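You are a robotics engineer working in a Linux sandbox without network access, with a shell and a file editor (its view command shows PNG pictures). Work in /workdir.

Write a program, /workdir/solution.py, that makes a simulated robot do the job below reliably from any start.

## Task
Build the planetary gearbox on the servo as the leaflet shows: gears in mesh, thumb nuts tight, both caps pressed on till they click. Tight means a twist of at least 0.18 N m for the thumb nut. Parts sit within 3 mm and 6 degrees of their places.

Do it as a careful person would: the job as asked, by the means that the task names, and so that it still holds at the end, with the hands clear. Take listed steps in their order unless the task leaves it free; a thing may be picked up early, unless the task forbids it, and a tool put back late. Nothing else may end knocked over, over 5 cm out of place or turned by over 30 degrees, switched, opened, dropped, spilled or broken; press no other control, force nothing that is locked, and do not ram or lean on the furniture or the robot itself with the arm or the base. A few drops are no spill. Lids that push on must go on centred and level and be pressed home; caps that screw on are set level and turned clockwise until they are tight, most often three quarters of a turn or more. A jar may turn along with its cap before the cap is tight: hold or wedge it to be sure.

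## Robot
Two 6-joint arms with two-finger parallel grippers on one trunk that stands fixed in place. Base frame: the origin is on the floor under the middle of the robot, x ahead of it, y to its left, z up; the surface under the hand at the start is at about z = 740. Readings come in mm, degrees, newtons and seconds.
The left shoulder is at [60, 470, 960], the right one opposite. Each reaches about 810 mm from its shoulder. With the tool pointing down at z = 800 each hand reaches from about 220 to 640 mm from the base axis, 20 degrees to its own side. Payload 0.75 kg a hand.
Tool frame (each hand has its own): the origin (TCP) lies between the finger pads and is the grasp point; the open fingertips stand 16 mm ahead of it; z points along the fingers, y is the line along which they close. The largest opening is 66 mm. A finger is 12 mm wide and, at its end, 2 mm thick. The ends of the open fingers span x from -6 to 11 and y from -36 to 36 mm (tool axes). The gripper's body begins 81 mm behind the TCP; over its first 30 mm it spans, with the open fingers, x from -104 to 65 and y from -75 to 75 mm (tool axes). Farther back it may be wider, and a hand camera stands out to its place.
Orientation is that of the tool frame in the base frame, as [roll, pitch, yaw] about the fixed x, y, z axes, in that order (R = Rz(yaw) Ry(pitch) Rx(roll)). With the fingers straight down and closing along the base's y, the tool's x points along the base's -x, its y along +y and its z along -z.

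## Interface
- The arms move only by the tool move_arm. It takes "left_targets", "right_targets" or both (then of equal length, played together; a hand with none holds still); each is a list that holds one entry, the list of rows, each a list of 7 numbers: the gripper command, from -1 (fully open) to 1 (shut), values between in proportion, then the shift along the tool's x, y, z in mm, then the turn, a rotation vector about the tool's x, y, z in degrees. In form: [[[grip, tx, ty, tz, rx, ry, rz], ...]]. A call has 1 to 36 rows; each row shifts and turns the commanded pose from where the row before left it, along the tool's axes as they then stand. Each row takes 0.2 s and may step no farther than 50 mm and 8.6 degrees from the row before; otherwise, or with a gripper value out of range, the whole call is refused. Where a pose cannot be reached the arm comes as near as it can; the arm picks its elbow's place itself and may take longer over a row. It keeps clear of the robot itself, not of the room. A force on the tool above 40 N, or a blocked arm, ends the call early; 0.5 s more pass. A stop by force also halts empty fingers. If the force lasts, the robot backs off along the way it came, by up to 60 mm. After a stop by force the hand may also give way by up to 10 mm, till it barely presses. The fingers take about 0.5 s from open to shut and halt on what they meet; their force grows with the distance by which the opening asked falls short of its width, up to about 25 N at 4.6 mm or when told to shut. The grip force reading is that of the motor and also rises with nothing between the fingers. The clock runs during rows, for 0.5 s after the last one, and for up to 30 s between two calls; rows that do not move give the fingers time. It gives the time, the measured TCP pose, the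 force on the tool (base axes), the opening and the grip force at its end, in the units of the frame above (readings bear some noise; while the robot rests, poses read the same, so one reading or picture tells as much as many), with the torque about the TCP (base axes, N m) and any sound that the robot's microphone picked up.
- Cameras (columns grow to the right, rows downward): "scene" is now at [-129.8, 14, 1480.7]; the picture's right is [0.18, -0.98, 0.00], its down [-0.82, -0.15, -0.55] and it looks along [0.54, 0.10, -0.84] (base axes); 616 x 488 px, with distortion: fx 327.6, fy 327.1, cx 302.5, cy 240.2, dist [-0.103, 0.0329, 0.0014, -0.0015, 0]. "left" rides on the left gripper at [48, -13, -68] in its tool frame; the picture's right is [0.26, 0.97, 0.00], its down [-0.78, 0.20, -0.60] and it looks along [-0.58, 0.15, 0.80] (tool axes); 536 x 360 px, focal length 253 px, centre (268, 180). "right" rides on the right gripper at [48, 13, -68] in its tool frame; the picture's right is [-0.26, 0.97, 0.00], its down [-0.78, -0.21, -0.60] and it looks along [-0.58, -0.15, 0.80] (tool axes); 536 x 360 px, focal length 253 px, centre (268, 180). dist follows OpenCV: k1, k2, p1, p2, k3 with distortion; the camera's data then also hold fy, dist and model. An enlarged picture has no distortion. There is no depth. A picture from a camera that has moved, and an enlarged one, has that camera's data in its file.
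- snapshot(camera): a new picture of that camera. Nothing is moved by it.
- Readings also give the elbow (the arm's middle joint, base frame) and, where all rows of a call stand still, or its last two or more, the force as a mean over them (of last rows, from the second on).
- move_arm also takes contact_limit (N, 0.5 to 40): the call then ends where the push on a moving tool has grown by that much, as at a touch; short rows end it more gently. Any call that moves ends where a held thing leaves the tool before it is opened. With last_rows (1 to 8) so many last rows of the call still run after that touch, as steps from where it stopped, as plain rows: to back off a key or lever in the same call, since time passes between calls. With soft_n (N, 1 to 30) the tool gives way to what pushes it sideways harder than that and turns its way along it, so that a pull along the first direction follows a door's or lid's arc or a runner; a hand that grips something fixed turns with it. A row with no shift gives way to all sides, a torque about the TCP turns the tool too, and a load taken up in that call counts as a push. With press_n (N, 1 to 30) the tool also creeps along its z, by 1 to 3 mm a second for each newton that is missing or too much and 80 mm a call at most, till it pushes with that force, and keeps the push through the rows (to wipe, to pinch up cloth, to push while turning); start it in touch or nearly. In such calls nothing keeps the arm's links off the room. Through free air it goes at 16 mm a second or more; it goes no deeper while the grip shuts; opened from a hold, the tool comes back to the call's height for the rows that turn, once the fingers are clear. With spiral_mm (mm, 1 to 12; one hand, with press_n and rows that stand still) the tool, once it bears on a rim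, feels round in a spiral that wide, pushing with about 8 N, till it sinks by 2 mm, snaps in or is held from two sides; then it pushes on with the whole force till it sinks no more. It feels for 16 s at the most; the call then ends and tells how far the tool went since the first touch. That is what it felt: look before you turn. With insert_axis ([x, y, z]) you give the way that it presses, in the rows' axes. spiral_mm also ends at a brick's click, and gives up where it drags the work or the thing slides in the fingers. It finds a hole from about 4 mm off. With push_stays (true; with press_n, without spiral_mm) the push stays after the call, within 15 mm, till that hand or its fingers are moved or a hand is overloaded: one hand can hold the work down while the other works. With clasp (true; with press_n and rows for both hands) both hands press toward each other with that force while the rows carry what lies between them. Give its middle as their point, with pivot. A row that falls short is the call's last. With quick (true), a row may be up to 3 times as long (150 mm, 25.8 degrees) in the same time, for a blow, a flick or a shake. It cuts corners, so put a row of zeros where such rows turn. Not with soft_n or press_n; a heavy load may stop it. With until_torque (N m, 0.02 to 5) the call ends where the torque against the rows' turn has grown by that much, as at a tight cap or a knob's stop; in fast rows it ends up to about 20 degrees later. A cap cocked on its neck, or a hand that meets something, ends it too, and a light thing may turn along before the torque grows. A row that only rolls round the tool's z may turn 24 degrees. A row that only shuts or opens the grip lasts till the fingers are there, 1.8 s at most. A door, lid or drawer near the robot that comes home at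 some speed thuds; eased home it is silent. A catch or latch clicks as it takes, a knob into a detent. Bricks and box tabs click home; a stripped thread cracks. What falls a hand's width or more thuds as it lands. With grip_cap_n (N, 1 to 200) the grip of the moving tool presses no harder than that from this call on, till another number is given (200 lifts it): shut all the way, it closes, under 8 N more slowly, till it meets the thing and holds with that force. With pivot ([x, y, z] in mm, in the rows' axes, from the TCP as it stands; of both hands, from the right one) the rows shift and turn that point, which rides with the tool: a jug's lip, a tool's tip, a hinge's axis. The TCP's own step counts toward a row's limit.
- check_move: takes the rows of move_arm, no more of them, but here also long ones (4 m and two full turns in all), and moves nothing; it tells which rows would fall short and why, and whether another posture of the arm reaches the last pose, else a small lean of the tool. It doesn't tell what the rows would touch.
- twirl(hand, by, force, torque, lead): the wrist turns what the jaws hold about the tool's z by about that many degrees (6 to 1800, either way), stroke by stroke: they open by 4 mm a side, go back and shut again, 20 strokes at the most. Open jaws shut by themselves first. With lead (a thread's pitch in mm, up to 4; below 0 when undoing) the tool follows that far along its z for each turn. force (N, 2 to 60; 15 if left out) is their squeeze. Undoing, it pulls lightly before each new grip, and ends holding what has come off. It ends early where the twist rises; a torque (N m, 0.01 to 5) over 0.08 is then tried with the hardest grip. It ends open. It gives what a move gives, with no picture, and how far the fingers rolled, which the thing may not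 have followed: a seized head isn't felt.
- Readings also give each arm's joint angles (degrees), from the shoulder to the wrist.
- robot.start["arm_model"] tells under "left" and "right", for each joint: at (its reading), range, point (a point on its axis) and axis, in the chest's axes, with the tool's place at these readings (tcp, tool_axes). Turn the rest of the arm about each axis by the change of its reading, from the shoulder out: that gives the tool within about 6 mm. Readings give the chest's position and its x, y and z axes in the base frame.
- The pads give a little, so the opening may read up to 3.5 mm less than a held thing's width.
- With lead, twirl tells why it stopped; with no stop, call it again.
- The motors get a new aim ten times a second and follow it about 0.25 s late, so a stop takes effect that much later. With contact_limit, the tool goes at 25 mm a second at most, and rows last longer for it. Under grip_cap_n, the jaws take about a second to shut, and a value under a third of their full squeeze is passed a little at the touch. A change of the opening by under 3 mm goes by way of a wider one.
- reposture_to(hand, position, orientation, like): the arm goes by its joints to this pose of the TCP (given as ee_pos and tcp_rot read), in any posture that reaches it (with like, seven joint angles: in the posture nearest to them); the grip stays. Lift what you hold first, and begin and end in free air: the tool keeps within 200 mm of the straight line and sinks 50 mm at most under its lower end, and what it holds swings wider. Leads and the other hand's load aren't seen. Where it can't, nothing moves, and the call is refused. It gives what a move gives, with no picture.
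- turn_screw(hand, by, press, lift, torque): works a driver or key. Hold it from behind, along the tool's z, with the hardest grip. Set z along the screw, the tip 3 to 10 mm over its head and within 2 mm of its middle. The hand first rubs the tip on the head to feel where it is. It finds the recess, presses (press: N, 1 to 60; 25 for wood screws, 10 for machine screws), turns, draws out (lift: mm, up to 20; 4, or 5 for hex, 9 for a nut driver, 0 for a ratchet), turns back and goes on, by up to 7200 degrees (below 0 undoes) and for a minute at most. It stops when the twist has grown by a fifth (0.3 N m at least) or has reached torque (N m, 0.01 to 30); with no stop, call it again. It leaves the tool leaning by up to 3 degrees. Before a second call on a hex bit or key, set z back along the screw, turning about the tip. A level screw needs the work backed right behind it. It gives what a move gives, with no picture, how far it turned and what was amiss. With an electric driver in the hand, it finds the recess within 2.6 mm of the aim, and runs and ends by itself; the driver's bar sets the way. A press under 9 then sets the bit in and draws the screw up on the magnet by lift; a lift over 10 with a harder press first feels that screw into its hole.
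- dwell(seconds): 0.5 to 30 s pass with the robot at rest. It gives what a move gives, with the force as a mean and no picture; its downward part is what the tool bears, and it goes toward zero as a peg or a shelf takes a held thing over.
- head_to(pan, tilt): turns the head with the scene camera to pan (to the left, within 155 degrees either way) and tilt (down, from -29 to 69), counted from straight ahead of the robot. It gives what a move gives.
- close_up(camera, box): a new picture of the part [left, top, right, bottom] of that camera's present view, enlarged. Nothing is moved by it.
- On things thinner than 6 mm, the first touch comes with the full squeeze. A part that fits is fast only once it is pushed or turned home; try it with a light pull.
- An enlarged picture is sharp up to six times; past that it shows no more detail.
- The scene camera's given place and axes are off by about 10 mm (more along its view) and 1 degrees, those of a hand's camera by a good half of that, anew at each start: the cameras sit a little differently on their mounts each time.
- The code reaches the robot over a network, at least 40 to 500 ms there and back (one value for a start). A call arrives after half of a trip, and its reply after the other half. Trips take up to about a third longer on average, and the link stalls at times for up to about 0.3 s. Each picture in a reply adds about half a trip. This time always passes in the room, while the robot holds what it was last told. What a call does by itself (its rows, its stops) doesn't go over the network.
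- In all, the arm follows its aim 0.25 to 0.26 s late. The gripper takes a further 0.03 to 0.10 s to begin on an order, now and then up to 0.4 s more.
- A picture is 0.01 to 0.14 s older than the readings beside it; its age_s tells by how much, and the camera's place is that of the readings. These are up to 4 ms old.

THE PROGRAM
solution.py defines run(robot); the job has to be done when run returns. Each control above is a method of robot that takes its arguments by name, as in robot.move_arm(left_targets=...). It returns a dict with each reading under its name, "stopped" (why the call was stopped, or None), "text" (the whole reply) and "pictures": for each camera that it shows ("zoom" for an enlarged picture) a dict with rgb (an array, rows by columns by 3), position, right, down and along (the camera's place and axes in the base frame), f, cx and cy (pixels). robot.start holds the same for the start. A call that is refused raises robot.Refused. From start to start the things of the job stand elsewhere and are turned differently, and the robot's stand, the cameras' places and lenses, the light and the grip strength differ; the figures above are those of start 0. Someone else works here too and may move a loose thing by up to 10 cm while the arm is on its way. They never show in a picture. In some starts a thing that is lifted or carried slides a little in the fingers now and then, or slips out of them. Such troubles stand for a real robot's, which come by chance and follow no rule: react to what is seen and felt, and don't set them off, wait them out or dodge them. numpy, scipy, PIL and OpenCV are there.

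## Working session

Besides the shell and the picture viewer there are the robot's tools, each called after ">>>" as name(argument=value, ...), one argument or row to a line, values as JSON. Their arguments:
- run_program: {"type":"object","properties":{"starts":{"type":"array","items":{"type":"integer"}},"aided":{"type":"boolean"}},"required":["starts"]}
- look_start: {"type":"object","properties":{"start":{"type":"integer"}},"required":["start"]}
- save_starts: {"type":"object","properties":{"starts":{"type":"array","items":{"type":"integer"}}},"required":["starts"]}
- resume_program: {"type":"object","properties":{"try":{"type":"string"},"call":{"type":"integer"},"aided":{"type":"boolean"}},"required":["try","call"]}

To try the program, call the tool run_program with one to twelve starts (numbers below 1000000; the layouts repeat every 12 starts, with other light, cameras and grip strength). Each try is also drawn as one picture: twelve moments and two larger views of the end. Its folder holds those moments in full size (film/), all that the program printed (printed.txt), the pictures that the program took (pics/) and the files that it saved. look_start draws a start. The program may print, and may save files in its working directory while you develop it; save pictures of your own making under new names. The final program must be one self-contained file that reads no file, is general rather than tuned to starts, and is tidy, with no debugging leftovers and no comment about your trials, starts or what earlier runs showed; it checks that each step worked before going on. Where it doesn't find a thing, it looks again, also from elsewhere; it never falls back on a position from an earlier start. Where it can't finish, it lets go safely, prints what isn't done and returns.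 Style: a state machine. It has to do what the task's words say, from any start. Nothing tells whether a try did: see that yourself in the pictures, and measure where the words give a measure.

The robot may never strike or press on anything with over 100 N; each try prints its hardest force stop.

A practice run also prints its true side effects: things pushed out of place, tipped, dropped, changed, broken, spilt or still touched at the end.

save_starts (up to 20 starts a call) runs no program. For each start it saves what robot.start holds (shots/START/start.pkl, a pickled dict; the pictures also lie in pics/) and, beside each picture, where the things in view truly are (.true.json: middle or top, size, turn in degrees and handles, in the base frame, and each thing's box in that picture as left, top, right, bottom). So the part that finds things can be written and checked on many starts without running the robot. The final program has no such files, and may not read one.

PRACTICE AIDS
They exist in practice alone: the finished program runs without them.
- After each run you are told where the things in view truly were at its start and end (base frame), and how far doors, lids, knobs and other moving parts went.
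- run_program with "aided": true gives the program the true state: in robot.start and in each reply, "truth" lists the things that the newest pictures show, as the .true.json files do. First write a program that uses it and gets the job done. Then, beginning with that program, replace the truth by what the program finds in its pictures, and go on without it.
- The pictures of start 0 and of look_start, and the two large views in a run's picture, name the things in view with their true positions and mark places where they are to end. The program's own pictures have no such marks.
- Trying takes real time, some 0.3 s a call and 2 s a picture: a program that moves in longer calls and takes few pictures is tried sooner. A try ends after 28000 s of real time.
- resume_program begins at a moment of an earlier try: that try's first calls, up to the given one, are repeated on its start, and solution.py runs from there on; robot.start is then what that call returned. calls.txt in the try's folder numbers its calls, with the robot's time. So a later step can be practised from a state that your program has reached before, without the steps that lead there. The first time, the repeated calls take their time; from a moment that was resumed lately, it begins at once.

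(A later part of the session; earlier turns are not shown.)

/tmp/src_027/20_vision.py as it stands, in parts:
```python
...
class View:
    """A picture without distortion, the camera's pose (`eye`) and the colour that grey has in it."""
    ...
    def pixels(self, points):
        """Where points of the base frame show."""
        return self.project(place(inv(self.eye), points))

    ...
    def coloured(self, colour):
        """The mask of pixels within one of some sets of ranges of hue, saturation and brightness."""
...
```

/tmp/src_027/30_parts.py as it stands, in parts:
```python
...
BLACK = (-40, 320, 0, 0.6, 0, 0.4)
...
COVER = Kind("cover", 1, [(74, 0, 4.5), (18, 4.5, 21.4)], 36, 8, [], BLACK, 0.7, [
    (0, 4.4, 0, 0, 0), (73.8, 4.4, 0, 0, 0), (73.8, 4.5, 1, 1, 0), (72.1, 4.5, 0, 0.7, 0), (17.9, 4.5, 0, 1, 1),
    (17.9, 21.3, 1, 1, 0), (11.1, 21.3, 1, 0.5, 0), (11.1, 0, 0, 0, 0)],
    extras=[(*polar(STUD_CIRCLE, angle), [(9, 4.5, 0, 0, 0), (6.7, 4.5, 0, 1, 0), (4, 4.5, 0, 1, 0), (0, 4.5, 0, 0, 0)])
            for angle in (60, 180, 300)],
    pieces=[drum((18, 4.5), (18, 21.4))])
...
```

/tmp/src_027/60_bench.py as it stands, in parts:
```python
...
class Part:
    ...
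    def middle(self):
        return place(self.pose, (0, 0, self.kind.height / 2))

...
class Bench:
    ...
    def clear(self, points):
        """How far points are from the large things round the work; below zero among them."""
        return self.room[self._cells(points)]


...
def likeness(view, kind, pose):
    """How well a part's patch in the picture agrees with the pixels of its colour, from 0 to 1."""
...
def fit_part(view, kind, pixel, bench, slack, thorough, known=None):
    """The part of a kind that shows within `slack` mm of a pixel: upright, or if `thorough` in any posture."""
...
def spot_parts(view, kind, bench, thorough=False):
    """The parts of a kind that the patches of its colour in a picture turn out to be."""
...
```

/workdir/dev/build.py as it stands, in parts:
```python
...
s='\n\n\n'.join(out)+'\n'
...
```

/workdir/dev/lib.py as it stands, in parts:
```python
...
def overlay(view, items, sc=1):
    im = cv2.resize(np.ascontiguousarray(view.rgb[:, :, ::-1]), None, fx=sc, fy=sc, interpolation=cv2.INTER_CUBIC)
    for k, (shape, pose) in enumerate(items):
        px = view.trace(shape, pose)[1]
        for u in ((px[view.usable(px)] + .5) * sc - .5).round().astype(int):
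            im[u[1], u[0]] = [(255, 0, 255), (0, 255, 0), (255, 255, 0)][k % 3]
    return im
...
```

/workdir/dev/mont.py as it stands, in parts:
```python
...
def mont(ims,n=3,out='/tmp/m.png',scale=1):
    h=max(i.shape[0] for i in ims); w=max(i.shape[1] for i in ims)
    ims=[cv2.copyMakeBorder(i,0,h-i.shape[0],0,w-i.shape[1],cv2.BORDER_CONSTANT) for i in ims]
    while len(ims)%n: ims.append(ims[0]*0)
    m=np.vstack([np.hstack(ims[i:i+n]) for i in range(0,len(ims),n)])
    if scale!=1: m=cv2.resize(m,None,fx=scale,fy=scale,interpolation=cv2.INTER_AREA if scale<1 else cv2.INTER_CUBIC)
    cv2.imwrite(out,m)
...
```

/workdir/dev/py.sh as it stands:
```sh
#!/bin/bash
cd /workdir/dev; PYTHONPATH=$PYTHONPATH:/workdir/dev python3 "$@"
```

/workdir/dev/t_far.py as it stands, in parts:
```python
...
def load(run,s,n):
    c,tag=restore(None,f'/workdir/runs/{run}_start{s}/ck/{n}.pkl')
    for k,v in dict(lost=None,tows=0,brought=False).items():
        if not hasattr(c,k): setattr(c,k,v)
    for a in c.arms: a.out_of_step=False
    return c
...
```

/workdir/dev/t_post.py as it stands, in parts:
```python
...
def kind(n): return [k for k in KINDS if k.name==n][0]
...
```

```bash
cd /workdir/dev; W=220 ./lg.sh 027_start121 628 settle | head -50; cat lg.sh; cat t_far.py; ls ../runs/027_start121/ck | tr '\n' ' '
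```

```text
 628 1194.2 seated spacer sleeve 0.77 129.52 0.60 [-0.28  0.18 -0.85] 0.35
 628 1194.2 [('gearbox s', [487.0, 265.0, 794.0], 0, -101.0)] [('spacer sl', [424.0, 277.0, 808.0], 0, -19.0), ('spacer sl', [391.0, -27.0, 748.0], 90, -121.0), ('spacer sl', [529.0, 313.0, 808.0], 0, -54.0)]
 628 1194.2 grasp right spacer sleeve [387.23 -35.13 752.74] 53.05 0 0.14 land
 633 1206.2 inspect spacer sleeve 0.75 moved [ 6.55  4.9  -7.21] lean 88.32 z -1.53 ('spacer sl', [391.0, -27.0, 748.0], 90, -121.0)
 633 1206.2 rethink the spacer sleeve lies otherwise than it seemed
 633 1206.2 grasp left spacer sleeve [393.78 -30.23 745.53] -30.76 -56 11.85 land
 638 1218.7 inspect spacer sleeve 0.70 moved [ 0.95 -0.59 -0.21] lean 89.12 z -1.53 ('spacer sl', [391.0, -27.0, 748.0], 90, -121.0)
 641 1224.8 gripped 13.40 33.10 [-0.1  -0.13  0.52  0.12  0.03 -0.37]
 642 1227.2 landing 4.94 [278.   132.   737.62] [ 52.46  61.86  57.16   7.58 110.15  12.28]
 645 1233.8 INJECT spacer sleeve [294.37 113.22 778.23] servo dist 246.56 lean 13.51
 645 1233.8 TROUBLE test drop
 650 1239.7 TROUBLE there is no clear way for the hand
 655 1245.7 TROUBLE there is no clear way for the hand
 660 1251.7 TROUBLE there is no clear way for the hand
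 665 1257.6 TROUBLE there is no clear way for the hand
 665 1257.6 SKIP spacer sleeve [] [('spacer sl', [424.0, 277.0, 808.0], 0, -19.0), ('spacer sl', [347.0, 78.0, 748.0], 90, -124.0), ('spacer sl', [529.0, 313.0, 808.0], 0, -54.0)]
 667 1259.7 grasp right cover [618.38 -69.47 756.72] 35.67 34 5.23 land
 668 1260.9 TROUBLE there is no clear way for the hand
 671 1264.3 TROUBLE there is no clear way for the hand
 675 1268.8 TROUBLE there is no clear way for the hand
 678 1271.9 TROUBLE there is no clear way for the hand
 681 1275.0 TROUBLE there is no clear way for the hand
 681 1275.0 SKIP cover [] [('gearbox c', [616.0, -64.0, 760.0], 0, -88.0)]
 683 1277.2 grasp left thumb nut [298.71 -24.81 744.24] -34.24 0 0.99 line_up
 686 1281.3 inspect thumb nut 0.74 moved [ 0.25 -0.21  0.68] lean 0.67 z -8.70
 689 1287.4 gripped 24.60 32.60 [ 0.32 -0.42  0.21 -0.1   0.26 -0.43]
 693 1294.5   >> move_arm heard: thud
 693 1294.5 INJECT thumb nut [310.96  -8.03 876.29] servo dist 323.87 lean 0.07
 693 1294.5 TROUBLE test drop
 699 1302.9 track servo 0.73 1.00 [ 0.83  0.64 -0.87 -0.12  0.07 -0.3 ]
 700 1302.9 board 0.97 1.00 [560.55 116.8  746.55] 1.00
 706 1302.9 survey encoder[ 467. -174.  754.] 0.91; thumb n[311.  -8. 744.] 0.78; thumb n[373. 241. 744.] 0.77; thumb n[425.  -1. 753.] 0.77;
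 706 1302.9 grasp left thumb nut [310.91  -7.85 744.19] -62.29 0 0.09 line_up
 709 1314.6 inspect thumb nut 0.72 moved [ 0.4  -0.12  0.56] lean 0.61 z -8.86
 714 1323.3 gripped 24.80 32.60 [-0.09  0.18  0.09 -0.12 -0.14  0.26]
 719 1339.4 load 0.76 0.68 shift [-0.39  0.07 -0.29 -0.19  0.59  0.01] pose [-0.01 -0.   -1.   -0.17  0.09 20.12]
 720 1339.4 servo 0.68 0.65 shift [ 0.08 -0.69  1.87  0.17  0.22 -0.21]
 722 1349.7 lower thumb nut 83.00 1.50 foot [-3.11  1.13 85.08] lean 0.20 [ 1.9  0.3 -0.9] 24.70
 723 1351.8 pressed [-3.91  2.62 84.69] [ 2.2 -0.9 10.4]
 724 1355.4 stroke True 326.91 -0.01 [1.2 1.8 2.9] 24.20 [27.5  64.63 80.68]
 726 1358.8 pulled [-0.12  0.14  7.36] [ 0.3 -0.3 -1.3]
 726 1358.8 TROUBLE the thumb nut does not catch its thread
 732 1370.7 track servo 0.74 1.00 [ 1.35  1.57 -1.12 -0.11  0.09 -0.2 ]
 733 1370.7 board 0.97 1.00 [560.55 116.79 746.55] 1.00
 739 1370.7 survey encoder[ 467. -174.  754.] 0.91; thumb n[373. 241. 744.] 0.77; thumb n[425.  -1. 753.] 0.76;
 739 1370.7 landing 5.41 [362.   456.   737.62] [  2.89  19.9  131.71  -2.31  29.81   0.1 ]
 742 1380.5 load 0.70 0.67 shift [-0.19 -0.03  2.93  0.01  2.48  0.  ] pose [-0.06 -0.   -1.   -0.    0.06 23.05]
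 744 1384.7 put down [-1.53 -0.55 -0.76  0.16 -0.07  0.25] [-7.5  1.3 19.2]
 746 1388.4 grasp left thumb nut [362.   456.   744.62] -2.62 0 0.10 line_up
 749 1391.1 inspect thumb nut 0.75 moved [ 0.6  -0.89  1.5 ] lean 0.55 z -7.50
#!/bin/bash
# lg.sh RUN [from call] [extra pattern to drop]
awk -v a=${2:-0} '$1+0>=a || $1!~/^[0-9]+$/' /workdir/runs/$1/log.txt | grep -v "settle\|==${3:+\\|$3}" | cut -c1-${W:-190}
import sys,time
from lib import *
def load(run,s,n):
    c,tag=restore(None,f'/workdir/runs/{run}_start{s}/ck/{n}.pkl')
    for k,v in dict(lost=None,tows=0,brought=False).items():
        if not hasattr(c,k): setattr(c,k,v)
    for a in c.arms: a.out_of_step=False
    return c
def show(c,p):
    t=time.time(); plan=c.plan_ferry(p); t=time.time()-t
    print(' ',p.kind.name,p.middle.round(),'lean',round(lean(p.pose)),'dist',[round(a.distance(p.middle)) for a in c.arms],'plan',plan and (round(plan[0]),plan[1].arm.side,plan[1].tilt,round(plan[1].cost),round(release(p.kind,plan[1].grip))),'%.1fs'%t)
    if not plan:
        t=time.time(); h=c.hindrances(p); free=[g for a in c.arms for g in grasps(a,p,Space(c.bench,[]))]
        print('     hindr',h and ([o.kind.name for o in h[0]],h[1]),'free',[(g.tilt,round(g.cost)) for g in free[:6]],'%.1fs'%(time.time()-t))
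if __name__=='__main__':
  for a in sys.argv[1:]:
    r,s,n,name=a.split(':'); c=load(r,s,n); print(a,'servo',c.servo[:3,3].round())
    for p in c.parts:
        if name in p.kind.name: show(c,p)
0.pkl 1002.pkl 101.pkl 1014.pkl 1023.pkl 1031.pkl 1034.pkl 1036.pkl 1048.pkl 1050.pkl 1054.pkl 1072.pkl 1081.pkl 1087.pkl 1091.pkl 1101.pkl 1108.pkl 1116.pkl 1118.pkl 1122.pkl 1132.pkl 1140.pkl 1145.pkl 1148.pkl 1150.pkl 1154.pkl 117.pkl 123.pkl 126.pkl 128.pkl 138.pkl 141.pkl 145.pkl 150.pkl 152.pkl 156.pkl 174.pkl 181.pkl 186.pkl 192.pkl 194.pkl 204.pkl 211.pkl 218.pkl 225.pkl 231.pkl 233.pkl 251.pkl 263.pkl 266.pkl 269.pkl 273.pkl 284.pkl 287.pkl 294.pkl 301.pkl 312.pkl 321.pkl 328.pkl 330.pkl 337.pkl 344.pkl 350.pkl 352.pkl 360.pkl 365.pkl 371.pkl 373.pkl 382.pkl 385.pkl 389.pkl 399.pkl 409.pkl 414.pkl 42.pkl 420.pkl 422.pkl 429.pkl 437.pkl 446.pkl 448.pkl 456.pkl 459.pkl 463.pkl 468.pkl 470.pkl 474.pkl 492.pkl 496.pkl 50.pkl 506.pkl 510.pkl 518.pkl 521.pkl 531.pkl 537.pkl 545.pkl 547.pkl 558.pkl 561.pkl 565.pkl 583.pkl 595.pkl 602.pkl 61.pkl 612.pkl 618.pkl 626.pkl 628.pkl 633.pkl 642.pkl 645.pkl 649.pkl 650.pkl 654.pkl 655.pkl 659.pkl 660.pkl 664.pkl 665.pkl 667.pkl 668.pkl 670.pkl 671.pkl 674.pkl 675.pkl 677.pkl 678.pkl 680.pkl 681.pkl 683.pkl 69.pkl 690.pkl 693.pkl 696.pkl 706.pkl 715.pkl 721.pkl 726.pkl 729.pkl 739.pkl 746.pkl 755.pkl 760.pkl 765.pkl 830.pkl 832.pkl 845.pkl 850.pkl 855.pkl 858.pkl 865.pkl 870.pkl 875.pkl 878.pkl 888.pkl 89.pkl 891.pkl 894.pkl 904.pkl 912.pkl 919.pkl 940.pkl 952.pkl 971.pkl 983.pkl 
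```

```bash
cd /workdir/dev; W=220 ./lg.sh 027_start130 500 settle | head -50; ls ../runs/027_start130/dbg | sed -n 1,400p | grep -E '^05[5-9]|^06[0-3]' | tr '\n' ' '; ls ../runs/027_start130/film; cat t_sur.py
```

```text
 502  765.3 load 0.75 0.61 shift [ 0.02  0.38 -0.17 -0.11  0.06  0.03] pose [ 0.    0.   -1.    0.07  0.42 32.78]
 503  765.3 servo 0.71 0.36 shift [-0.78  0.01  0.96  0.21 -0.36  0.06]
 505  769.6 lower spacer sleeve 80.16 0.00 foot [-0.17  0.08 80.33] lean 0.15 [-0.4 -0.8  0.9] 13.90
 506  771.5 lower spacer sleeve 71.33 0.00 foot [-0.03  0.17 70.65] lean 0.13 [ 0.2 -0.4  1.5] 13.90
 507  773.5 lower spacer sleeve 61.65 0.00 foot [-0.67 -0.33 62.06] lean 0.05 [-0.5 -0.3  1.2] 13.90
 508  775.5 lower spacer sleeve 53.06 0.00 foot [ 0.    0.42 52.58] lean 0.13 [ 0.5 -0.6  1.3] 13.90
 509  777.5 lower spacer sleeve 43.58 0.00 foot [-0.41  0.38 43.9 ] lean 0.38 [-0.4 -0.1  1.1] 13.90
 512  780.8 servo 0.66 0.50 shift [ 0.16  0.05  0.75  0.33 -0.32 -0.31]
 513  780.8 seated spacer sleeve 0.87 156.57 0.60 [ 0.21  0.25 -1.09] 0.38
 513  780.8 [('gearbox s', [459.0, 198.0, 794.0], 0, -93.0)] [('spacer sl', [493.0, 252.0, 808.0], 0, 29.0), ('spacer sl', [488.0, 141.0, 808.0], 0, 163.0), ('spacer sl', [394.0, 201.0, 808.0], 0, -70.0)]
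 513  780.8 grasp right cover [595.73 -64.89 754.17] 37.08 24 4.38 land
 518  795.1 inspect cover 0.90 moved [0.56 0.55 1.43] lean 0.23 z 0.85 ('gearbox c', [595.0, -66.0, 760.0], 0, -90.0)
 526  804.6 gripped 34.90 32.70 [ 2.19  0.06  0.19  0.03 -0.04  0.23]
 527  806.8   >> move_arm stopped in row 8 (right hand): the held thing left the tool; the commanded pose is now the measured one
 527  806.8 TROUBLE the right arm was stopped on its way
 534  815.8 track servo 0.70 1.00 [-0.38 -0.74 -0.03  0.17  0.2   0.15]
 535  815.8 board 0.93 1.00 [540.03 122.08 744.2 ] 0.23
 541  815.8 survey cover[590. -68. 754.] 0.94; encoder[ 506. -185.  752.] 0.89; thumb n[348.  46. 742.] 0.77; thumb n[351. 192. 742.] 0.77; thumb n[ 414. -151.  751.] 0.71; spacer [390. 226. 750.] 0.21;
 541  815.8 grasp right cover [589.96 -68.08 754.34] 37.16 24 3.72 land
 544  824.4 inspect cover 0.89 moved [0.92 0.44 1.26] lean 0.24 z 0.85 ('gearbox c', [590.0, -69.0, 760.0], 0, -93.0)
 548  830.0 gripped 34.70 32.60 [-0.04 -0.46  0.08  0.08  0.01 -0.46]
 549  832.2 landing 15.27 [278.   -36.   735.05] [  54.27   40.65   92.28   30.92   46.7  -100.68]
 552  839.0 INJECT cover [301.59 -43.19 791.65] servo dist 287.89 lean 1.27
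 552  839.0 TROUBLE test drop
 559  849.5 track servo 0.70 1.00 [-0.37 -0.71 -0.03  0.17  0.21  0.15]
 560  849.5 board 0.93 1.00 [540.04 122.08 744.19] 0.23
 566  849.5 survey encoder[ 506. -185.  752.] 0.89; thumb n[351. 192. 742.] 0.77; thumb n[348.  46. 742.] 0.77; thumb n[ 414. -151.  751.] 0.71; spacer [390. 226. 750.] 0.21;
 569  858.9 servo 0.64 0.89 shift [-0.59 -0.42  1.7   0.24 -0.11  0.18]
 570  858.9 hunt 0.08 1.51 [431.49 176.87 784.47] 28.23 [('gearbox c', [300.0, -43.0, 751.0], 0, -7.0)]
 573  877.7 servo 0.65 0.93 shift [ 0.32 -0.07  1.04  0.41 -0.02  0.23]
 574  877.7 hunt 0.03 0.01 [441.92 210.98 780.56] 33.50 [('gearbox c', [300.0, -43.0, 751.0], 0, -7.0)]
 623  955.1 TROUBLE no cover is to be seen
 629  961.7 track servo 0.71 1.00 [-0.05 -0.49 -0.19  0.2   0.21 -0.27]
 630  961.7 board 0.93 1.00 [540.07 122.09 744.18] 0.22
 636  961.7 survey encoder[ 506. -185.  752.] 0.89; thumb n[351. 192. 742.] 0.77; thumb n[348.  46. 742.] 0.76; thumb n[ 414. -151.  751.] 0.70; spacer [390. 226. 750.] 0.21;
 637  961.7 track servo 0.71 1.00 [-0.1  -0.53 -0.27  0.2   0.17 -0.26]
 638  961.7 board 0.93 1.00 [540.05 122.08 744.19] 0.23
 644  961.7 survey encoder[ 506. -185.  752.] 0.89; thumb n[351. 192. 742.] 0.77; thumb n[348.  46. 742.] 0.77; thumb n[ 414. -151.  751.] 0.70; spacer [390. 226. 750.] 0.21;
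 647  973.0 servo 0.61 0.88 shift [ 0.36  0.22  1.16  0.19 -0.16 -0.12]
 648  973.0 hunt 0.08 2.06 [430.69 177.83 785.94] 29.36 [('gearbox c', [300.0, -43.0, 751.0], 0, -7.0)]
 651  989.8 servo 0.65 0.94 shift [-0.43 -0.13  0.86  0.38 -0.02  0.1 ]
 652  989.8 hunt 0.06 0.58 [461.3  167.96 798.71] 15.56 [('gearbox c', [300.0, -43.0, 751.0], 0, -7.0)]
 701 1064.8 TROUBLE no cover is to be seen
 707 1071.3 track servo 0.71 1.00 [-0.02 -0.3  -0.01  0.18  0.2  -0.24]
 708 1071.3 board 0.92 1.00 [540.02 122.1  744.19] 0.23
 714 1071.3 survey encoder[ 506. -185.  752.] 0.89; thumb n[348.  46. 742.] 0.77; thumb n[351. 192. 742.] 0.76; thumb n[ 414. -151.  751.] 0.70; spacer [390. 226. 750.] 0.21;
 715 1071.3 track servo 0.71 1.00 [ 0.02 -0.26  0.02  0.18  0.22 -0.25]
 716 1071.3 board 0.93 1.00 [540.05 122.09 744.19] 0.23
 722 1071.3 survey encoder[ 506. -185.  752.] 0.89; thumb n[348.  46. 742.] 0.77; thumb n[351. 192. 742.] 0.76; thumb n[ 414. -151.  751.] 0.70; spacer [390. 226. 750.] 0.21;
 725 1082.2 servo 0.63 0.88 shift [-0.01  0.3   1.01  0.23 -0.15 -0.11]
0569_servo.jpg 0569_servo.pkl 0570_hunt.jpg 0570_hunt.pkl 0573_servo.jpg 0573_servo.pkl 0574_hunt.jpg 0574_hunt.pkl 0577_sweep.jpg 0577_sweep.pkl 0580_sweep.jpg 0580_sweep.pkl 0583_sweep.jpg 0583_sweep.pkl 0586_sweep.jpg 0586_sweep.pkl 0591_sweep.jpg 0591_sweep.pkl 0596_sweep.jpg 0596_sweep.pkl 0599_sweep.jpg 0599_sweep.pkl 0602_sweep.jpg 0602_sweep.pkl 0607_sweep.jpg 0607_sweep.pkl 0612_sweep.jpg 0612_sweep.pkl 0615_sweep.jpg 0615_sweep.pkl 0618_sweep.jpg 0618_sweep.pkl 0623_sweep.jpg 0623_sweep.pkl 00_0s.png
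01_45s.png
02_95s.png
03_175s.png
04_278s.png
05_437s.png
06_632s.png
07_779s.png
08_967s.png
09_1257s.png
10_1549s.png
11_1849s.png
from t_col import *
def views(d,st):
    H=C[st]['head']; P=C[st]['servo']; V=[View(p,H,None) for p in d['scene'][1:]]
    px=V[0].pixels(place(P,drum((56,44),(60,44),(69,44)))).round().astype(int); grey=np.median(V[0].rgb[px[:,1],px[:,0]],0)
    for v in V: v.grey=grey; v.blank(place(inv(H)@P,drum((67,0),(74,38),(74,44))),2)
    return V,P
if __name__=='__main__':
  ims=[]; OUT={}
  for st in range(12):
    d=load(st); V,P=views(d,st); t0=time.time(); B=Bench(V[0],P); al=[p for v in V[1:] for k in KINDS for p in spot_parts(v,k,B)]; parts=sift(al,V[0].eye[:3,3]); T=truth(d,st); OUT[st]=(B,parts)
    print(st,'t %.1f'%(time.time()-t0),len(al),len(parts),'board',B.board[:3,3].round(),bearing(B.board[:3,0]).round(1),'miss',[k.name for k in KINDS if sum(p.kind is k for p in parts)<k.count])
    s=''
    for p in parts:
        e=[(norm(q-p.middle),t) for k,q,t in T if k is p.kind]; e,t=min(e,key=lambda x:x[0]) if e else (99,None)
        if e>30 and (p.kind is ENCODER or p.score>.75): continue
        if e>30: s+=' [%s %s %.2f lean %d]'%(p.kind.name,p.middle.round(),p.score,lean(p.pose))
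        elif e>3 or p.score<.5: s+=' %s %s e%.1f s%.2f lean %d/%d;'%(p.kind.name.split()[0],t['centre'][:2],e,p.score,lean(p.pose),t['tilt'])
    print('   ',s)
    #rej=[p for p in al if not any(p.apart(q.middle)<15 for q in parts)]; print('    rejected',[(p.kind.name,p.middle.round().tolist(),round(float(p.score),2)) for p in sorted(rej,key=lambda p:-p.score)[:3] if p.score>.2])
    im=overlay(V[0],[(p.kind.shape,inv(V[0].eye)@p.pose) for p in parts]); g=B._grid(B.table); m=(np.abs(B.clear(g))<2.1)|(np.abs(B.inland(g))<1)
    px=V[0].pixels(g[m]); px=px[V[0].usable(px)].round().astype(int); im[px[:,1],px[:,0]]=(0,0,255); ims.append(im[20:420])
  mont(ims,4,scale=.8); pickle.dump(OUT,open('sur6.pkl','wb'))
```

```bash
cd /workdir/dev; python3 - <<'E'
import cv2,glob,numpy as np
a=cv2.imread('/workdir/runs/027_start130/film/08_967s.png'); print(a.shape)
fs=sorted(glob.glob('/workdir/runs/027_start130/pics/*'))
print(len(fs), fs[:6], fs[-3:])
b=cv2.imread('/workdir/runs/027_start130/dbg/0602_sweep.jpg'); c=cv2.imread('/workdir/runs/027_start130/dbg/0586_sweep.jpg');print(b.shape)
h=488
im=np.hstack([cv2.resize(x,(int(x.shape[1]*h/x.shape[0]),h)) for x in (a,c)])
cv2.imwrite('/tmp/m.png',im)
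E
cat src/20_vision.py | sed -n 1,140p
```

```text
(400, 640, 3)
732 ['/workdir/runs/027_start130/pics/000_left.json', '/workdir/runs/027_start130/pics/000_left.png', '/workdir/runs/027_start130/pics/000_right.json', '/workdir/runs/027_start130/pics/000_right.png', '/workdir/runs/027_start130/pics/000_scene.json', '/workdir/runs/027_start130/pics/000_scene.png'] ['/workdir/runs/027_start130/pics/992_zoom.png', '/workdir/runs/027_start130/pics/997_zoom.json', '/workdir/runs/027_start130/pics/997_zoom.png']
(360, 536, 3)
# ---------------------------------------------------------------- fitting models to pictures

class Shape:
    """Upright bodies of revolution, given as (x, y, profile).

    A profile runs upward round the outside. Its rows hold radius, height and the weights of three
    kinds of edge: the rim as an outline, the rim as a crease, and the flank that starts there.
    """

    def __init__(self, bodies, blockers=(), spacing=0.8):
        self.bodies = [(np.array([x, y, 0.0]), np.array(profile, float)) for x, y, profile in bodies]
        self.solids = [(x, y, min(a[0], b[0]), a[1], b[1]) for x, y, profile in bodies
                       for a, b in zip(profile, profile[1:]) if b[1] > a[1] + 0.5 and min(a[0], b[0]) > 0.5]
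        self.solids += list(blockers)
        self.spacing = spacing

    def edges(self, eye):
        """Points, tangents and weights of the edges that an eye at this place sees."""
        found = []
        for centre, profile in self.bodies:
            found += self._lathe(centre, profile, eye - centre)
        points, tangents, weights = (np.concatenate(part) for part in zip(*found))
        keep = weights > 0
        keep[keep] = ~hidden(points[keep], eye, self.solids)
        return points[keep], tangents[keep], weights[keep]

    def _lathe(self, centre, profile, eye):
        runs = np.diff(profile[:, :2], axis=0)
        normals = runs[:, ::-1] * [1, -1] / norm(runs, axis=1)[:, None]
        for k, (r, z, outline, crease, flank) in enumerate(profile[:-1]):
            if k and (outline or crease):
                count = int(np.clip(2 * np.pi * r / self.spacing, 24, 240))
                angle = np.arange(count) * 2 * np.pi / count
                cos, sin = np.cos(angle), np.sin(angle)
                out, up = eye[0] * cos + eye[1] * sin - r, eye[2] - z
                before, after = (n[0] * out + n[1] * up > 0 for n in normals[k - 1:k + 1])
                convex = runs[k - 1, 0] * runs[k, 1] > runs[k - 1, 1] * runs[k, 0]
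                yield (centre + np.c_[r * cos, r * sin, np.full(count, z)], np.c_[-sin, cos, 0 * sin],
                       np.where(before & after, crease, outline * convex * (before ^ after)))
            if flank:
                grazing = (r - normals[k, 1] * (eye[2] - z) / normals[k, 0]) / np.hypot(*eye[:2])
                length = norm(runs[k])
                share = np.linspace(0, 1, int(length / self.spacing) + 4)[1:-1, None]
                for side in (-1, 1) if abs(grazing) < 1 else ():
                    angle = np.arctan2(eye[1], eye[0]) + side * np.arccos(grazing)
                    spread = np.array([[np.cos(angle), np.sin(angle), 0], [0, 0, 1]])
                    yield (centre + (profile[k, :2] + share * runs[k]) @ spread,
                           np.tile(runs[k] @ spread / length, (len(share), 1)), np.full(len(share), flank))


def hidden(points, eye, solids, skin=0.25):
    """Which points lie behind one of the upright cylinders (x, y, radius, bottom, top)."""
    if not len(solids):
        return np.zeros(len(points), bool)
    x, y, radius, bottom, top = np.array(solids, float).T[:, :, None]
    ray = eye - points
    dx, dy = points[:, 0] - x, points[:, 1] - y
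    a = ray[:, 0] ** 2 + ray[:, 1] ** 2
    b = dx * ray[:, 0] + dy * ray[:, 1]
    root = b * b - a * (dx * dx + dy * dy - (radius - skin) ** 2)
    half = np.sqrt(np.maximum(root, 0))
    low, high = (bottom + skin - points[:, 2]) / ray[:, 2], (top - skin - points[:, 2]) / ray[:, 2]
    enter = np.maximum(np.maximum((-b - half) / a, np.minimum(low, high)), 0)
    leave = np.minimum((-b + half) / a, np.maximum(low, high))
    return ((root > 0) & (leave > enter)).any(axis=0)


def disc(radius):
    return cv2.getStructuringElement(cv2.MORPH_ELLIPSE, (2 * int(radius) + 1,) * 2)


def drum(*rims):
    """Points round level circles, each given as (radius, height)."""
    return np.array([[*polar(radius, angle), height] for radius, height in rims for angle in range(0, 360, 15)])


class View:
    """A picture without distortion, the camera's pose (`eye`) and the colour that grey has in it."""

    def __init__(self, picture, eye, grey):
        self.rgb, self.eye, self.grey = picture["rgb"], eye, grey
        self.f = picture["f"]
        self.centre = np.array([picture["cx"], picture["cy"]])
        self.size = np.array(self.rgb.shape[1::-1])
        self.tone = np.log(cv2.GaussianBlur(self.rgb.astype(np.float32), (0, 0), 0.8) + 18)
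        self.free = np.ones(self.rgb.shape[:2], np.uint8)
        self._slopes, self._hsv, self._masks = None, None, {}

    def project(self, points):
        return points[:, :2] / points[:, 2:] * self.f + self.centre

    def pixels(self, points):
        """Where points of the base frame show."""
        return self.project(place(inv(self.eye), points))

    def meet(self, pixel, height):
        """The point at a given height that a pixel shows."""
        ray = self.eye[:3, :3] @ np.r_[(pixel - self.centre) / self.f, 1]
        return self.eye[:3, 3] + ray * (height - self.eye[2, 3]) / min(ray[2], -0.05)

    def coloured(self, colour):
        """The mask of pixels within one of some sets of ranges of hue, saturation and brightness."""
        if self._hsv is None:
            smooth = cv2.GaussianBlur(self.rgb.astype(np.float32), (0, 0), 0.7)
            self._hsv = cv2.cvtColor(smooth / self.grey.astype(np.float32), cv2.COLOR_RGB2HSV)
            self._hsv[self._hsv[:, :, 0] > 320, 0] -= 360
        if colour not in self._masks:
            self._masks[colour] = np.bitwise_or.reduce([cv2.inRange(self._hsv, *ranges.T) for ranges in np.reshape(colour, (-1, 3, 2))]) // 255
        return self._masks[colour]

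    def patch(self, points):
        """The mask of the convex patch that these points (camera axes) cover."""
        ahead, behind = points[points[:, 2] >= 10], points[points[:, 2] < 10, None]
        if not len(ahead):
            return np.zeros_like(self.free)
        cuts = ahead + (behind - ahead) * (ahead[:, 2:] - 10) / (ahead[:, 2:] - behind[:, :, 2:])
        hull = cv2.convexHull(self.project(np.vstack([ahead, *cuts])).astype(np.int32))
        return cv2.fillConvexPoly(np.zeros_like(self.free), hull, 1)

    def blank(self, points, margin=3):
        """Leaves out the patch that these points cover."""
        self.free[cv2.dilate(self.patch(points), disc(margin)) > 0] = 0
        self._slopes = None

    def usable(self, pixels):
        inside = ((pixels > 2) & (pixels < self.size - 3)).all(axis=1)
        u, v = np.clip(pixels, 0, self.size - 1).astype(int).T
        return inside & (self.free[v, u] > 0)

    def trace(self, shape, pose):
        """The shape's edges at a pose: model points, pixels, normals in the picture, weights."""
        points, tangents, weights = shape.edges(inv(pose)[:3, 3])
        pixels = self.project(place(pose, points))
        along = self.project(place(pose, points + 0.01 * tangents)) - pixels
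        normals = along[:, ::-1] * [1, -1] / norm(along, axis=1)[:, None]
        return points, pixels, normals, weights

    def steps(self, pixels, normals, reach):
        """Places and strengths (0 to 1) of the colour steps along each normal."""
        offsets = np.arange(-reach - 1.5, reach + 1.6, 0.5)
```

View /tmp/m.png

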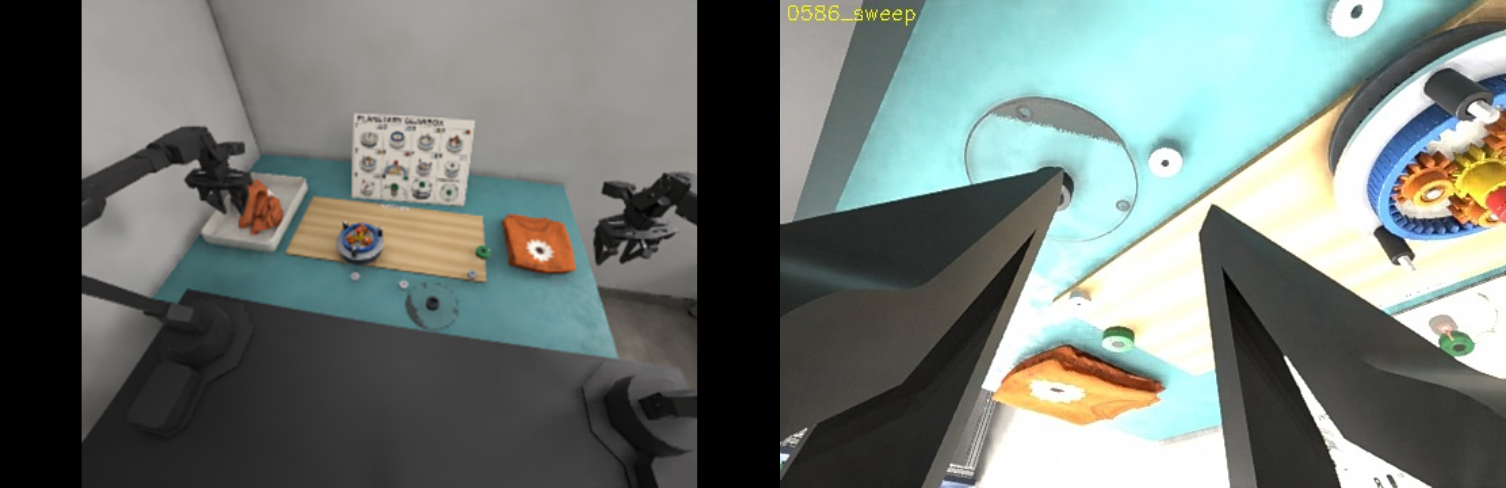

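```bash
cd /workdir/dev; sed -n 140,279p src/20_vision.py; python3 - <<'E'
import cv2,glob,numpy as np,json
fs=sorted(glob.glob('/workdir/runs/027_start130/pics/56[0-6]_*.png')); print(fs)
ims=[cv2.imread(f) for f in fs]
ims=[cv2.resize(x,(500,400)) for x in ims]
while len(ims)%3: ims.append(np.zeros_like(ims[0]))
cv2.imwrite('/tmp/m.png',np.vstack([np.hstack(ims[i:i+3]) for i in range(0,len(ims),3)]))
print(json.load(open(fs[0][:-3]+'json')))
E
```

```text
        offsets = np.arange(-reach - 1.5, reach + 1.6, 0.5)
        line = pixels[:, None] + offsets[:, None] * normals[:, None]
        across = 1.5 * normals[:, None, ::-1] * [1, -1]
        tone = sum(cv2.remap(self.tone, (line + k * across).astype(np.float32), None, cv2.INTER_LINEAR,
                             borderMode=cv2.BORDER_REPLICATE) for k in (-1, 0, 1)) / 3
        slope = norm(tone[:, 4:] - tone[:, :-4], axis=2) / 2
        left, mid, right = slope[:, :-2], slope[:, 1:-1], slope[:, 2:]
        peak = (mid >= left) & (mid > right)
        where = offsets[3:-3] + 0.25 * (left - right) / np.where(peak, left - 2 * mid + right, -1)
        return where, peak * mid ** 2 / (mid ** 2 + EDGE_SLOPE ** 2)

    def slopes(self):
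        """Edge strength at half size for eight directions of the normal."""
        if self._slopes is None:
            small = cv2.resize(self.tone, None, fx=0.5, fy=0.5, interpolation=cv2.INTER_AREA)
            gx, gy = (cv2.Sobel(small, cv2.CV_32F, *order, scale=1 / 16) for order in ((1, 0), (0, 1)))
            xx, xy, yy = ((a * b).sum(axis=2) for a, b in ((gx, gx), (gx, gy), (gy, gy)))
            power = xx + yy
            strength = power / (power + EDGE_SLOPE ** 2) * self.free[::2, ::2]
            maps = []
            for angle in np.arange(8) * np.pi / 8:
                c, s = np.cos(angle), np.sin(angle)
                share = (c * c * xx + 2 * c * s * xy + s * s * yy) / (power + 1e-9)
                maps.append(cv2.GaussianBlur((strength * share ** 4).astype(np.float32), (0, 0), 1.0))
            self._slopes = np.array(maps)
        return self._slopes

    def focus(self, colour, margin):
        """Lets searches start only from edges within so many pixels of a colour."""
        self._slopes = self.slopes() * cv2.dilate(self.coloured(colour), disc(margin))[::2, ::2]

    def slide(self, pixels, normals, weights, reach):
        """Edge score of an outline for every shift of up to `reach` pixels, in steps of two."""
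        half = int(reach / 2) + 1
        maps = self.slopes()
        bins = np.round(np.arctan2(normals[:, 1], normals[:, 0]) * 8 / np.pi).astype(int) % 8
        corners = np.round((pixels - 0.5) / 2).astype(int) - half
        score = np.zeros((2 * half + 1, 2 * half + 1), np.float32)
        for (u, v), direction, weight in zip(corners.tolist(), bins.tolist(), weights.tolist()):
            if min(u, v) > -2 * half:
                window = maps[direction, max(v, 0):v + 2 * half + 1, max(u, 0):u + 2 * half + 1]
                score[max(-v, 0):, max(-u, 0):][:window.shape[0], :window.shape[1]] += weight * window
        return score / weights.sum(), half


def camera_pose(picture):
    u, _, v = np.linalg.svd(np.array([picture["right"], picture["down"], picture["along"]]).T)
    return frame(picture["position"], u @ v)


class Camera:
    """One of the robot's cameras."""

    def __init__(self, robot, name, picture):
        self.robot, self.name = robot, name
        self.focal, self.centre = picture["f"], np.array([picture["cx"], picture["cy"]])
        self.size = np.array(picture["rgb"].shape[1::-1])
        self.grey = np.full(3, 180.0)

    def look(self, eye, point=None, radius=0.0):
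        """The whole picture, or a close-up that holds a ball round a point."""
        middle, half = self.size / 2, self.size / 2
        if point is not None:
            x, y, z = place(inv(eye), point)
            half = half * np.clip(2 * radius * self.focal / max(z, 1) / self.size[1], 1 / 6, 1)
            middle = np.clip(np.array([x, y]) / max(z, 1) * self.focal + self.centre, half, self.size - half)
        box = [*map(float, middle - half), *map(float, middle + half)]
        return View(self.robot.close_up(camera=self.name, box=box)["pictures"]["zoom"], eye, self.grey)


def pixel_jacobian(view, pose, points):
    """How the pixels of model points move with a small motion of the model: (points, 2, 6)."""
    seen = place(pose, points)
    lens = np.zeros((len(points), 2, 3))
    lens[:, 0, 0] = lens[:, 1, 1] = 1
    lens[:, :, 2] = -seen[:, :2] / seen[:, 2:]
    shift = lens * (view.f / seen[:, 2])[:, None, None] @ pose[:3, :3]
    return np.concatenate([shift, np.radians(np.cross(points[:, None], shift))], axis=2)


class Fit:
    """A model's pose in the camera's axes and how surely it is known (`info`).

    `share` of the model's edges are in view, `score` of those are found, and `evidence` sums up for and against.
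    """

    def __init__(self, pose, score, share, evidence, info):
        self.pose, self.score, self.share, self.evidence, self.info = pose, score, share, evidence, info


def refine(sights, pose, prior, spread, widths=(4, 3, 2, 1.5, 1, 1)):
    """Draws a model onto the edges near it, in pairs (view, shape). `spread` is the prior pose's covariance."""
    stiffness = inv(spread)
    fit = Fit(pose, 0.0, 0.0, 0.0, np.zeros((6, 6)))
    for width in widths:
        rows, offsets, strengths, weights, total = [], [], [], [], 0
        for view, shape in sights:
            points, pixels, normals, weight = view.trace(shape, pose)
            keep = view.usable(pixels)
            total += weight.sum()
            if keep.any():
                where, strength = view.steps(pixels[keep], normals[keep], int(2.5 * width + 1))
                rows.append(np.einsum("ni,nij->nj", normals[keep], pixel_jacobian(view, pose, points[keep])))
                offsets.append(where), strengths.append(strength), weights.append(weight[keep])
        if not rows:
            return fit
        rows, offsets, strengths, weights = map(np.concatenate, (rows, offsets, strengths, weights))
        step, pull = np.zeros(6), stiffness @ gap(pose, prior)
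        for _ in range(4):
            miss = offsets - (rows @ step)[:, None]
            odds = strengths * np.exp(-0.5 * (miss / width) ** 2)
            trust = weights / (odds.sum(axis=1) + 0.15) / (EDGE_NOISE * width) ** 2
            info = (rows.T * (trust * odds.sum(axis=1))) @ rows
            step = np.linalg.solve(info + stiffness, rows.T @ (trust * (odds * offsets).sum(axis=1)) + pull)
        pose = pose @ nudge(step)
        found = weights @ odds.max(axis=1)
        fit = Fit(pose, found / weights.sum(), weights.sum() / total, found - 0.3 * weights.sum(), info)
    return fit


def search(view, shape, poses, spread, reach, keep=3):
    """Finds a model up to `reach` mm across the view from one of the poses. Best fit first."""
    stiffness = inv(spread)
    leads = []
    for pose in poses:
        points, pixels, normals, weights = view.trace(shape, pose)
        pick = slice(None, None, max(1, len(points) // 250))
        score, half = view.slide(pixels[pick], normals[pick], weights[pick], reach * view.f / pose[2, 3])
        peaks = np.argwhere(score == cv2.dilate(score, np.ones((5, 5))))
        for v, u in peaks[np.argsort(-score[tuple(peaks.T)])[:keep]]:
            leads.append((score[v, u], pose, 2.0 * (np.array([u, v]) - half), points[pick]))
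    fits = []
    for _, prior, shift, points in sorted(leads, key=lambda lead: -lead[0])[:keep]:
        pose, goal = prior, view.project(place(prior, points)) + shift
        for _ in range(2):
            rows = pixel_jacobian(view, pose, points).reshape(-1, 6) / np.sqrt(len(points))
            miss = (goal - view.project(place(pose, points))).ravel() / np.sqrt(len(points))
            pose = pose @ nudge(np.linalg.solve(rows.T @ rows + stiffness, rows.T @ miss + stiffness @ gap(pose, prior)))
        fits.append(refine([(view, shape)], pose, prior, spread))
    return sorted(fits, key=lambda fit: -fit.evidence)
['/workdir/runs/027_start130/pics/564_zoom.png', '/workdir/runs/027_start130/pics/565_zoom.png']
{'position': [507.3, 294.5, 932.6], 'right': [0.9283, -0.3718, 0.0051], 'down': [-0.3091, -0.7642, 0.5662], 'along': [-0.2066, -0.5272, -0.8242], 'f': 361.1, 'cx': 287.0, 'cy': 193.5, 'age_s': 0.038}
```

View /tmp/m.png

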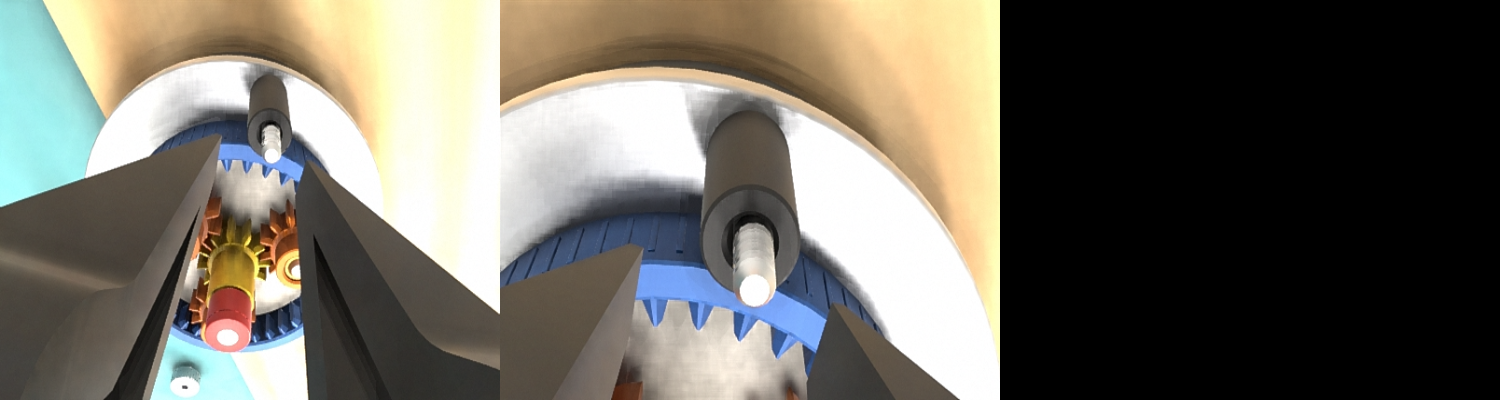

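```bash
cd /workdir/dev; sed -n 558,568p ../runs/027_start130/calls.txt | cut -c1-260; cat src/../dbg.py 2>/dev/null | head -5; cat build.py; ls
```

```text
558 849.5 s move_arm
559 849.6 s close_up
560 850.1 s close_up
561 850.3 s close_up
562 850.8 s close_up
563 851.0 s close_up
564 851.4 s close_up
565 851.5 s close_up
566 851.7 s close_up
567 852.9 s reposture_to
568 858.9 s move_arm
import sys,glob,re
mode=sys.argv[1] if len(sys.argv)>1 else 'debug'
out=[]
for f in sorted(glob.glob('/workdir/dev/src/*.py')):
    out.append(open(f).read().strip('\n'))
s='\n\n\n'.join(out)+'\n'
if mode=='final':
    s=''.join(l for l in s.splitlines(True) if not l.rstrip().endswith('#D'))
else:
    s+='\n\n'+open('/workdir/dev/debug.py').read()
    if mode=='exp': s+='\n\n'+open(f'/workdir/dev/exp/{sys.argv[2]}.py').read()
    s+='\nrun=wrap_run(run)\n' if mode!='lib' else ''
compile(s,'solution.py','exec')
open('/workdir/dev/lib.py' if mode=='lib' else '/workdir/solution.py','w').write(s)
print(mode,len(s.splitlines()),'lines')
base0.py
base1.py
build.py
cal6.pkl
d6.py
debug.py
dm.py
ev.sh
exp
k0.py
lay.py
lg.sh
lib.py
mont.py
py.sh
resume.txt
servo_ba.py
servo_ba2.py
src
sub.py
sur6.pkl
t_board.py
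t_cal.py
t_clip.py
t_col.py
t_cov.py
t_far.py
t_fing.py
t_goal.py
t_hand.py
t_kin.py
t_lag.py
t_load.py
t_noise.py
t_nutcol.py
t_parts.py
t_plan.py
t_post.py
t_ring.py
t_ring2.py
t_ring3.py
t_servo.py
t_set.py
t_stiff.py
t_sur.py
t_trim.py
v0.py
vis.py
```

```bash
cd /workdir/dev; cat debug.py; grep -n "pics/" ../runs/027_start130/replies.txt | sed -n 1,5p | cut -c1-200; cat t_clip.py | head -20
```

```text
import time as _time, pickle as _pickle, traceback as _tb, os as _os
np.set_printoptions(precision=2, suppress=True, linewidth=220)
_D = dict(t0=_time.time(), t=0.0, n=0, log=None, pics=[], truth=None, k=0)
def log(*a):
    s = '%4d %6.1f ' % (_D['n'], _D['t']) + ' '.join(('%.2f' % x) if isinstance(x, (float, np.floating)) else str(x) for x in a)
    if _D['log'] is None: print(s)
    else: _D['log'].write(s + '\n'); _D['log'].flush()
def overlay(view, items, sc=1):
    im = cv2.resize(np.ascontiguousarray(view.rgb[:, :, ::-1]), None, fx=sc, fy=sc, interpolation=cv2.INTER_CUBIC)
    for k, (shape, pose) in enumerate(items):
        px = view.trace(shape, pose)[1]
        for u in ((px[view.usable(px)] + .5) * sc - .5).round().astype(int):
            im[u[1], u[0]] = [(255, 0, 255), (0, 255, 0), (255, 255, 0)][k % 3]
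    return im
def shot(tag, view, items=(), **extra):
    if _D['log'] is None: return
    _os.makedirs('dbg', exist_ok=True); _D['k'] += 1
    name = 'dbg/%04d_%s' % (_D['n'], tag.replace(' ', '_'))
    im = overlay(view, items); cv2.putText(im, name[4:], (4, 14), 0, .5, (0, 255, 255), 1); cv2.imwrite(name + '.jpg', im, [1, 92])
    _pickle.dump(dict(png=cv2.imencode('.png', view.rgb)[1], f=view.f, centre=view.centre, free=np.packbits(view.free), eye=getattr(view, 'eye', None), poses=[p for s, p in items], **extra), open(name + '.pkl', 'wb'))
class _Guard(BaseException): pass
class _Spy:
    def __init__(s, r): s._r = r; s.start = r.start; s.Refused = r.Refused; _D['truth'] = r.start.get('truth'); s._f = open('replies.txt', 'w')
    def __getattr__(s, name):
        def call(**k):
            _D['n'] += 1
            if _D['n'] > _D.get('max', 1450) or _time.time() - _D['t0'] > 11000: raise _Guard()
            try: r = getattr(s._r, name)(**k)
            except s._r.Refused as e:
                log('REFUSED', name, e); _D['n'] -= 1; raise
            _D['t'] = r.get('time_s', _D['t'])
            if r.get('truth'): _D['truth'] = r['truth']
            odd = [l for l in r['text'].replace(' | ', '\n').splitlines() if 'stops so far' not in l and not l.startswith(('stops so far', 'time_s', 'left_', 'right_', 'chest', 'head pan', 'left joints', 'right joints', 'taken')) and 'it has an f' not in l]
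            if odd: log('  >>', name, ' | '.join(odd))
            s._f.write('%d %s %s\n%s\n' % (_D['n'], name, {a: (np.round(b, 2).tolist() if 'targets' in a else b) for a, b in k.items()}, r['text'])); s._f.flush()
            return r
        return call
class _P(_pickle.Pickler):
    def persistent_id(s, o):
        if isinstance(o, _Spy): return '_robot'
        if isinstance(o, Seat): return SEATS.index(o)
        if isinstance(o, (type, Kind)):
            for k, v in globals().items():
                if v is o and (isinstance(o, Kind) or o.__module__ == Kind.__module__): return k
class _U(_pickle.Unpickler):
    def persistent_load(s, k): return SEATS[k] if isinstance(k, int) else _D.get('robot') if k == '_robot' else globals().get(k, Job)
def checkpoint(job, tag):
    if _D['log'] is None: return
    _os.makedirs('ck', exist_ok=True); log('==', tag)
    if _os.path.exists('ck/%d.pkl' % _D['n']): return
    _P(open('ck/%d.pkl' % _D['n'], 'wb')).dump((job, tag, _D['n']))
def restore(robot=None, path=None):
    _D['robot'] = robot
    job, tag, _D['n'] = _U(open(path or open('/workdir/dev/resume.txt').read().strip(), 'rb')).load()
    return job, tag
def truth(name=''):
    return [(t['name'][:9], t['centre'], t['tilt'], t['yaw']) for t in _D['truth'] or [] if name in t['name']]
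def wrap_run(inner):
    def outer(robot):
        _D['log'] = open('log.txt', 'w'); t0 = _time.time(); c0 = _time.process_time()
        try: inner(_Spy(robot))
        except (Exception, _Guard):
            log(_tb.format_exc()); print(_tb.format_exc()[-700:])
        log('real %.0f s, cpu %.0f s' % (_time.time() - t0, _time.process_time() - c0))
    return outer
import glob,pickle,sys
from lib import *
from mont import mont
KN={k.name:k for k in KINDS}
def getview(f):
    d=pickle.load(open(f,'rb')); rgb=cv2.imdecode(d['png'],1); v=View(dict(rgb=rgb,f=d['f'],cx=d['centre'][0],cy=d['centre'][1]),d['eye'],np.full(3,180.))
    v.free&=np.unpackbits(d['free'])[:rgb.shape[0]*rgb.shape[1]].reshape(rgb.shape[:2]); return v,d
if __name__=='__main__':
  ims=[]
  for f in sorted(glob.glob('/workdir/runs/025_start130/dbg/*servo.pkl'))[:8]:
    v,d=getview(f); sh=servo_shape([(KN[k],p) for k,p in d['mounted']]); sp=doubt([3,3,1,.4,.4,1.5])
    a=fit_servo(v,[d['prior']],sh,sp,6)
    clip=(v.rgb.min(axis=2)>=250); print(f[-14:],'clip %.2f'%clip.mean(),np.percentile(v.rgb.reshape(-1,3),[50,75,90,99],axis=0).T.ravel(),'score %.2f share %.2f'%(a.score,a.share))
    ims.append(overlay(v,[(sh,a.pose)]))
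  mont(ims,3,scale=.9)
```

```bash
cd /workdir/dev; python3 build.py lib; cat > t_rep.py <<'E'
import glob,json,re,sys,os
from t_far import *
from mont import mont
def picmap(run):
    d=f'/workdir/runs/{run}'
    calls=[int(l.split()[0]) for l in open(d+'/calls.txt') if l.split()[-1]=='close_up']
    fs=sorted(glob.glob(d+'/pics/*_zoom.png'),key=lambda f:int(os.path.basename(f).split('_')[0]))
    return dict(zip(calls,fs))
def pic(f):
    p=json.load(open(f[:-3]+'json')); p['rgb']=np.ascontiguousarray(cv2.imread(f)[:,:,::-1]); return p
class Rep:
    def __init__(s,run,n): s.m=picmap(run); s.k=[k for k in sorted(s.m) if k>=n]
    def close_up(s,**k): return dict(pictures=dict(zoom=pic(s.m[s.k.pop(0)])))
def tiles(run,n,c,count=6):
    m=picmap(run); return [View(pic(m[k]),c.eye,c.scene.grey) for k in range(n,n+count)]
E
cat > /tmp/t.py <<'E'
from t_rep import *
c=load('027',130,566 if os.path.exists('/workdir/runs/027_start130/ck/566.pkl') else 556)
V=tiles('027_start130',561,c); ims=[]
for v in V[1:3]:
    ps=spot_parts(v,COVER,c.bench); print([(p.middle.round(),round(p.score,2)) for p in ps])
    ims+= [overlay(v,[(p.kind.shape,inv(v.eye)@p.pose) for p in ps]), cv2.cvtColor(v.coloured(BLACK)*255,8)]
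    p=fit_part(v,COVER,v.pixels(np.array([[300,-43,751.]]))[0],c.bench,30,False); print(p.middle,p.score,likeness(v,COVER,inv(v.eye)@p.pose), c.bench.clear(p.middle))
mont(ims,2,scale=.9)
E
ls ../runs/027_start130/ck | tr '\n' ' ' | grep -o '5[56][0-9].pkl' | tr '\n' ' '; ./py.sh /tmp/t.py
```

```text
lib 2238 lines
552.pkl 556.pkl [(array([441., 208., 754.]), np.float64(0.14)), (array([443., 206., 755.]), np.float64(0.0)), (array([433., 205., 755.]), np.float64(0.19))]
[300.29 -41.94 745.81] 0.7935187505406395 0.8574872881208597 80.0
[(array([ 502., -341.,  746.]), np.float64(0.0))]
[300.34 -41.99 745.7 ] 0.7943082803060948 0.8613744790432367 80.0
```

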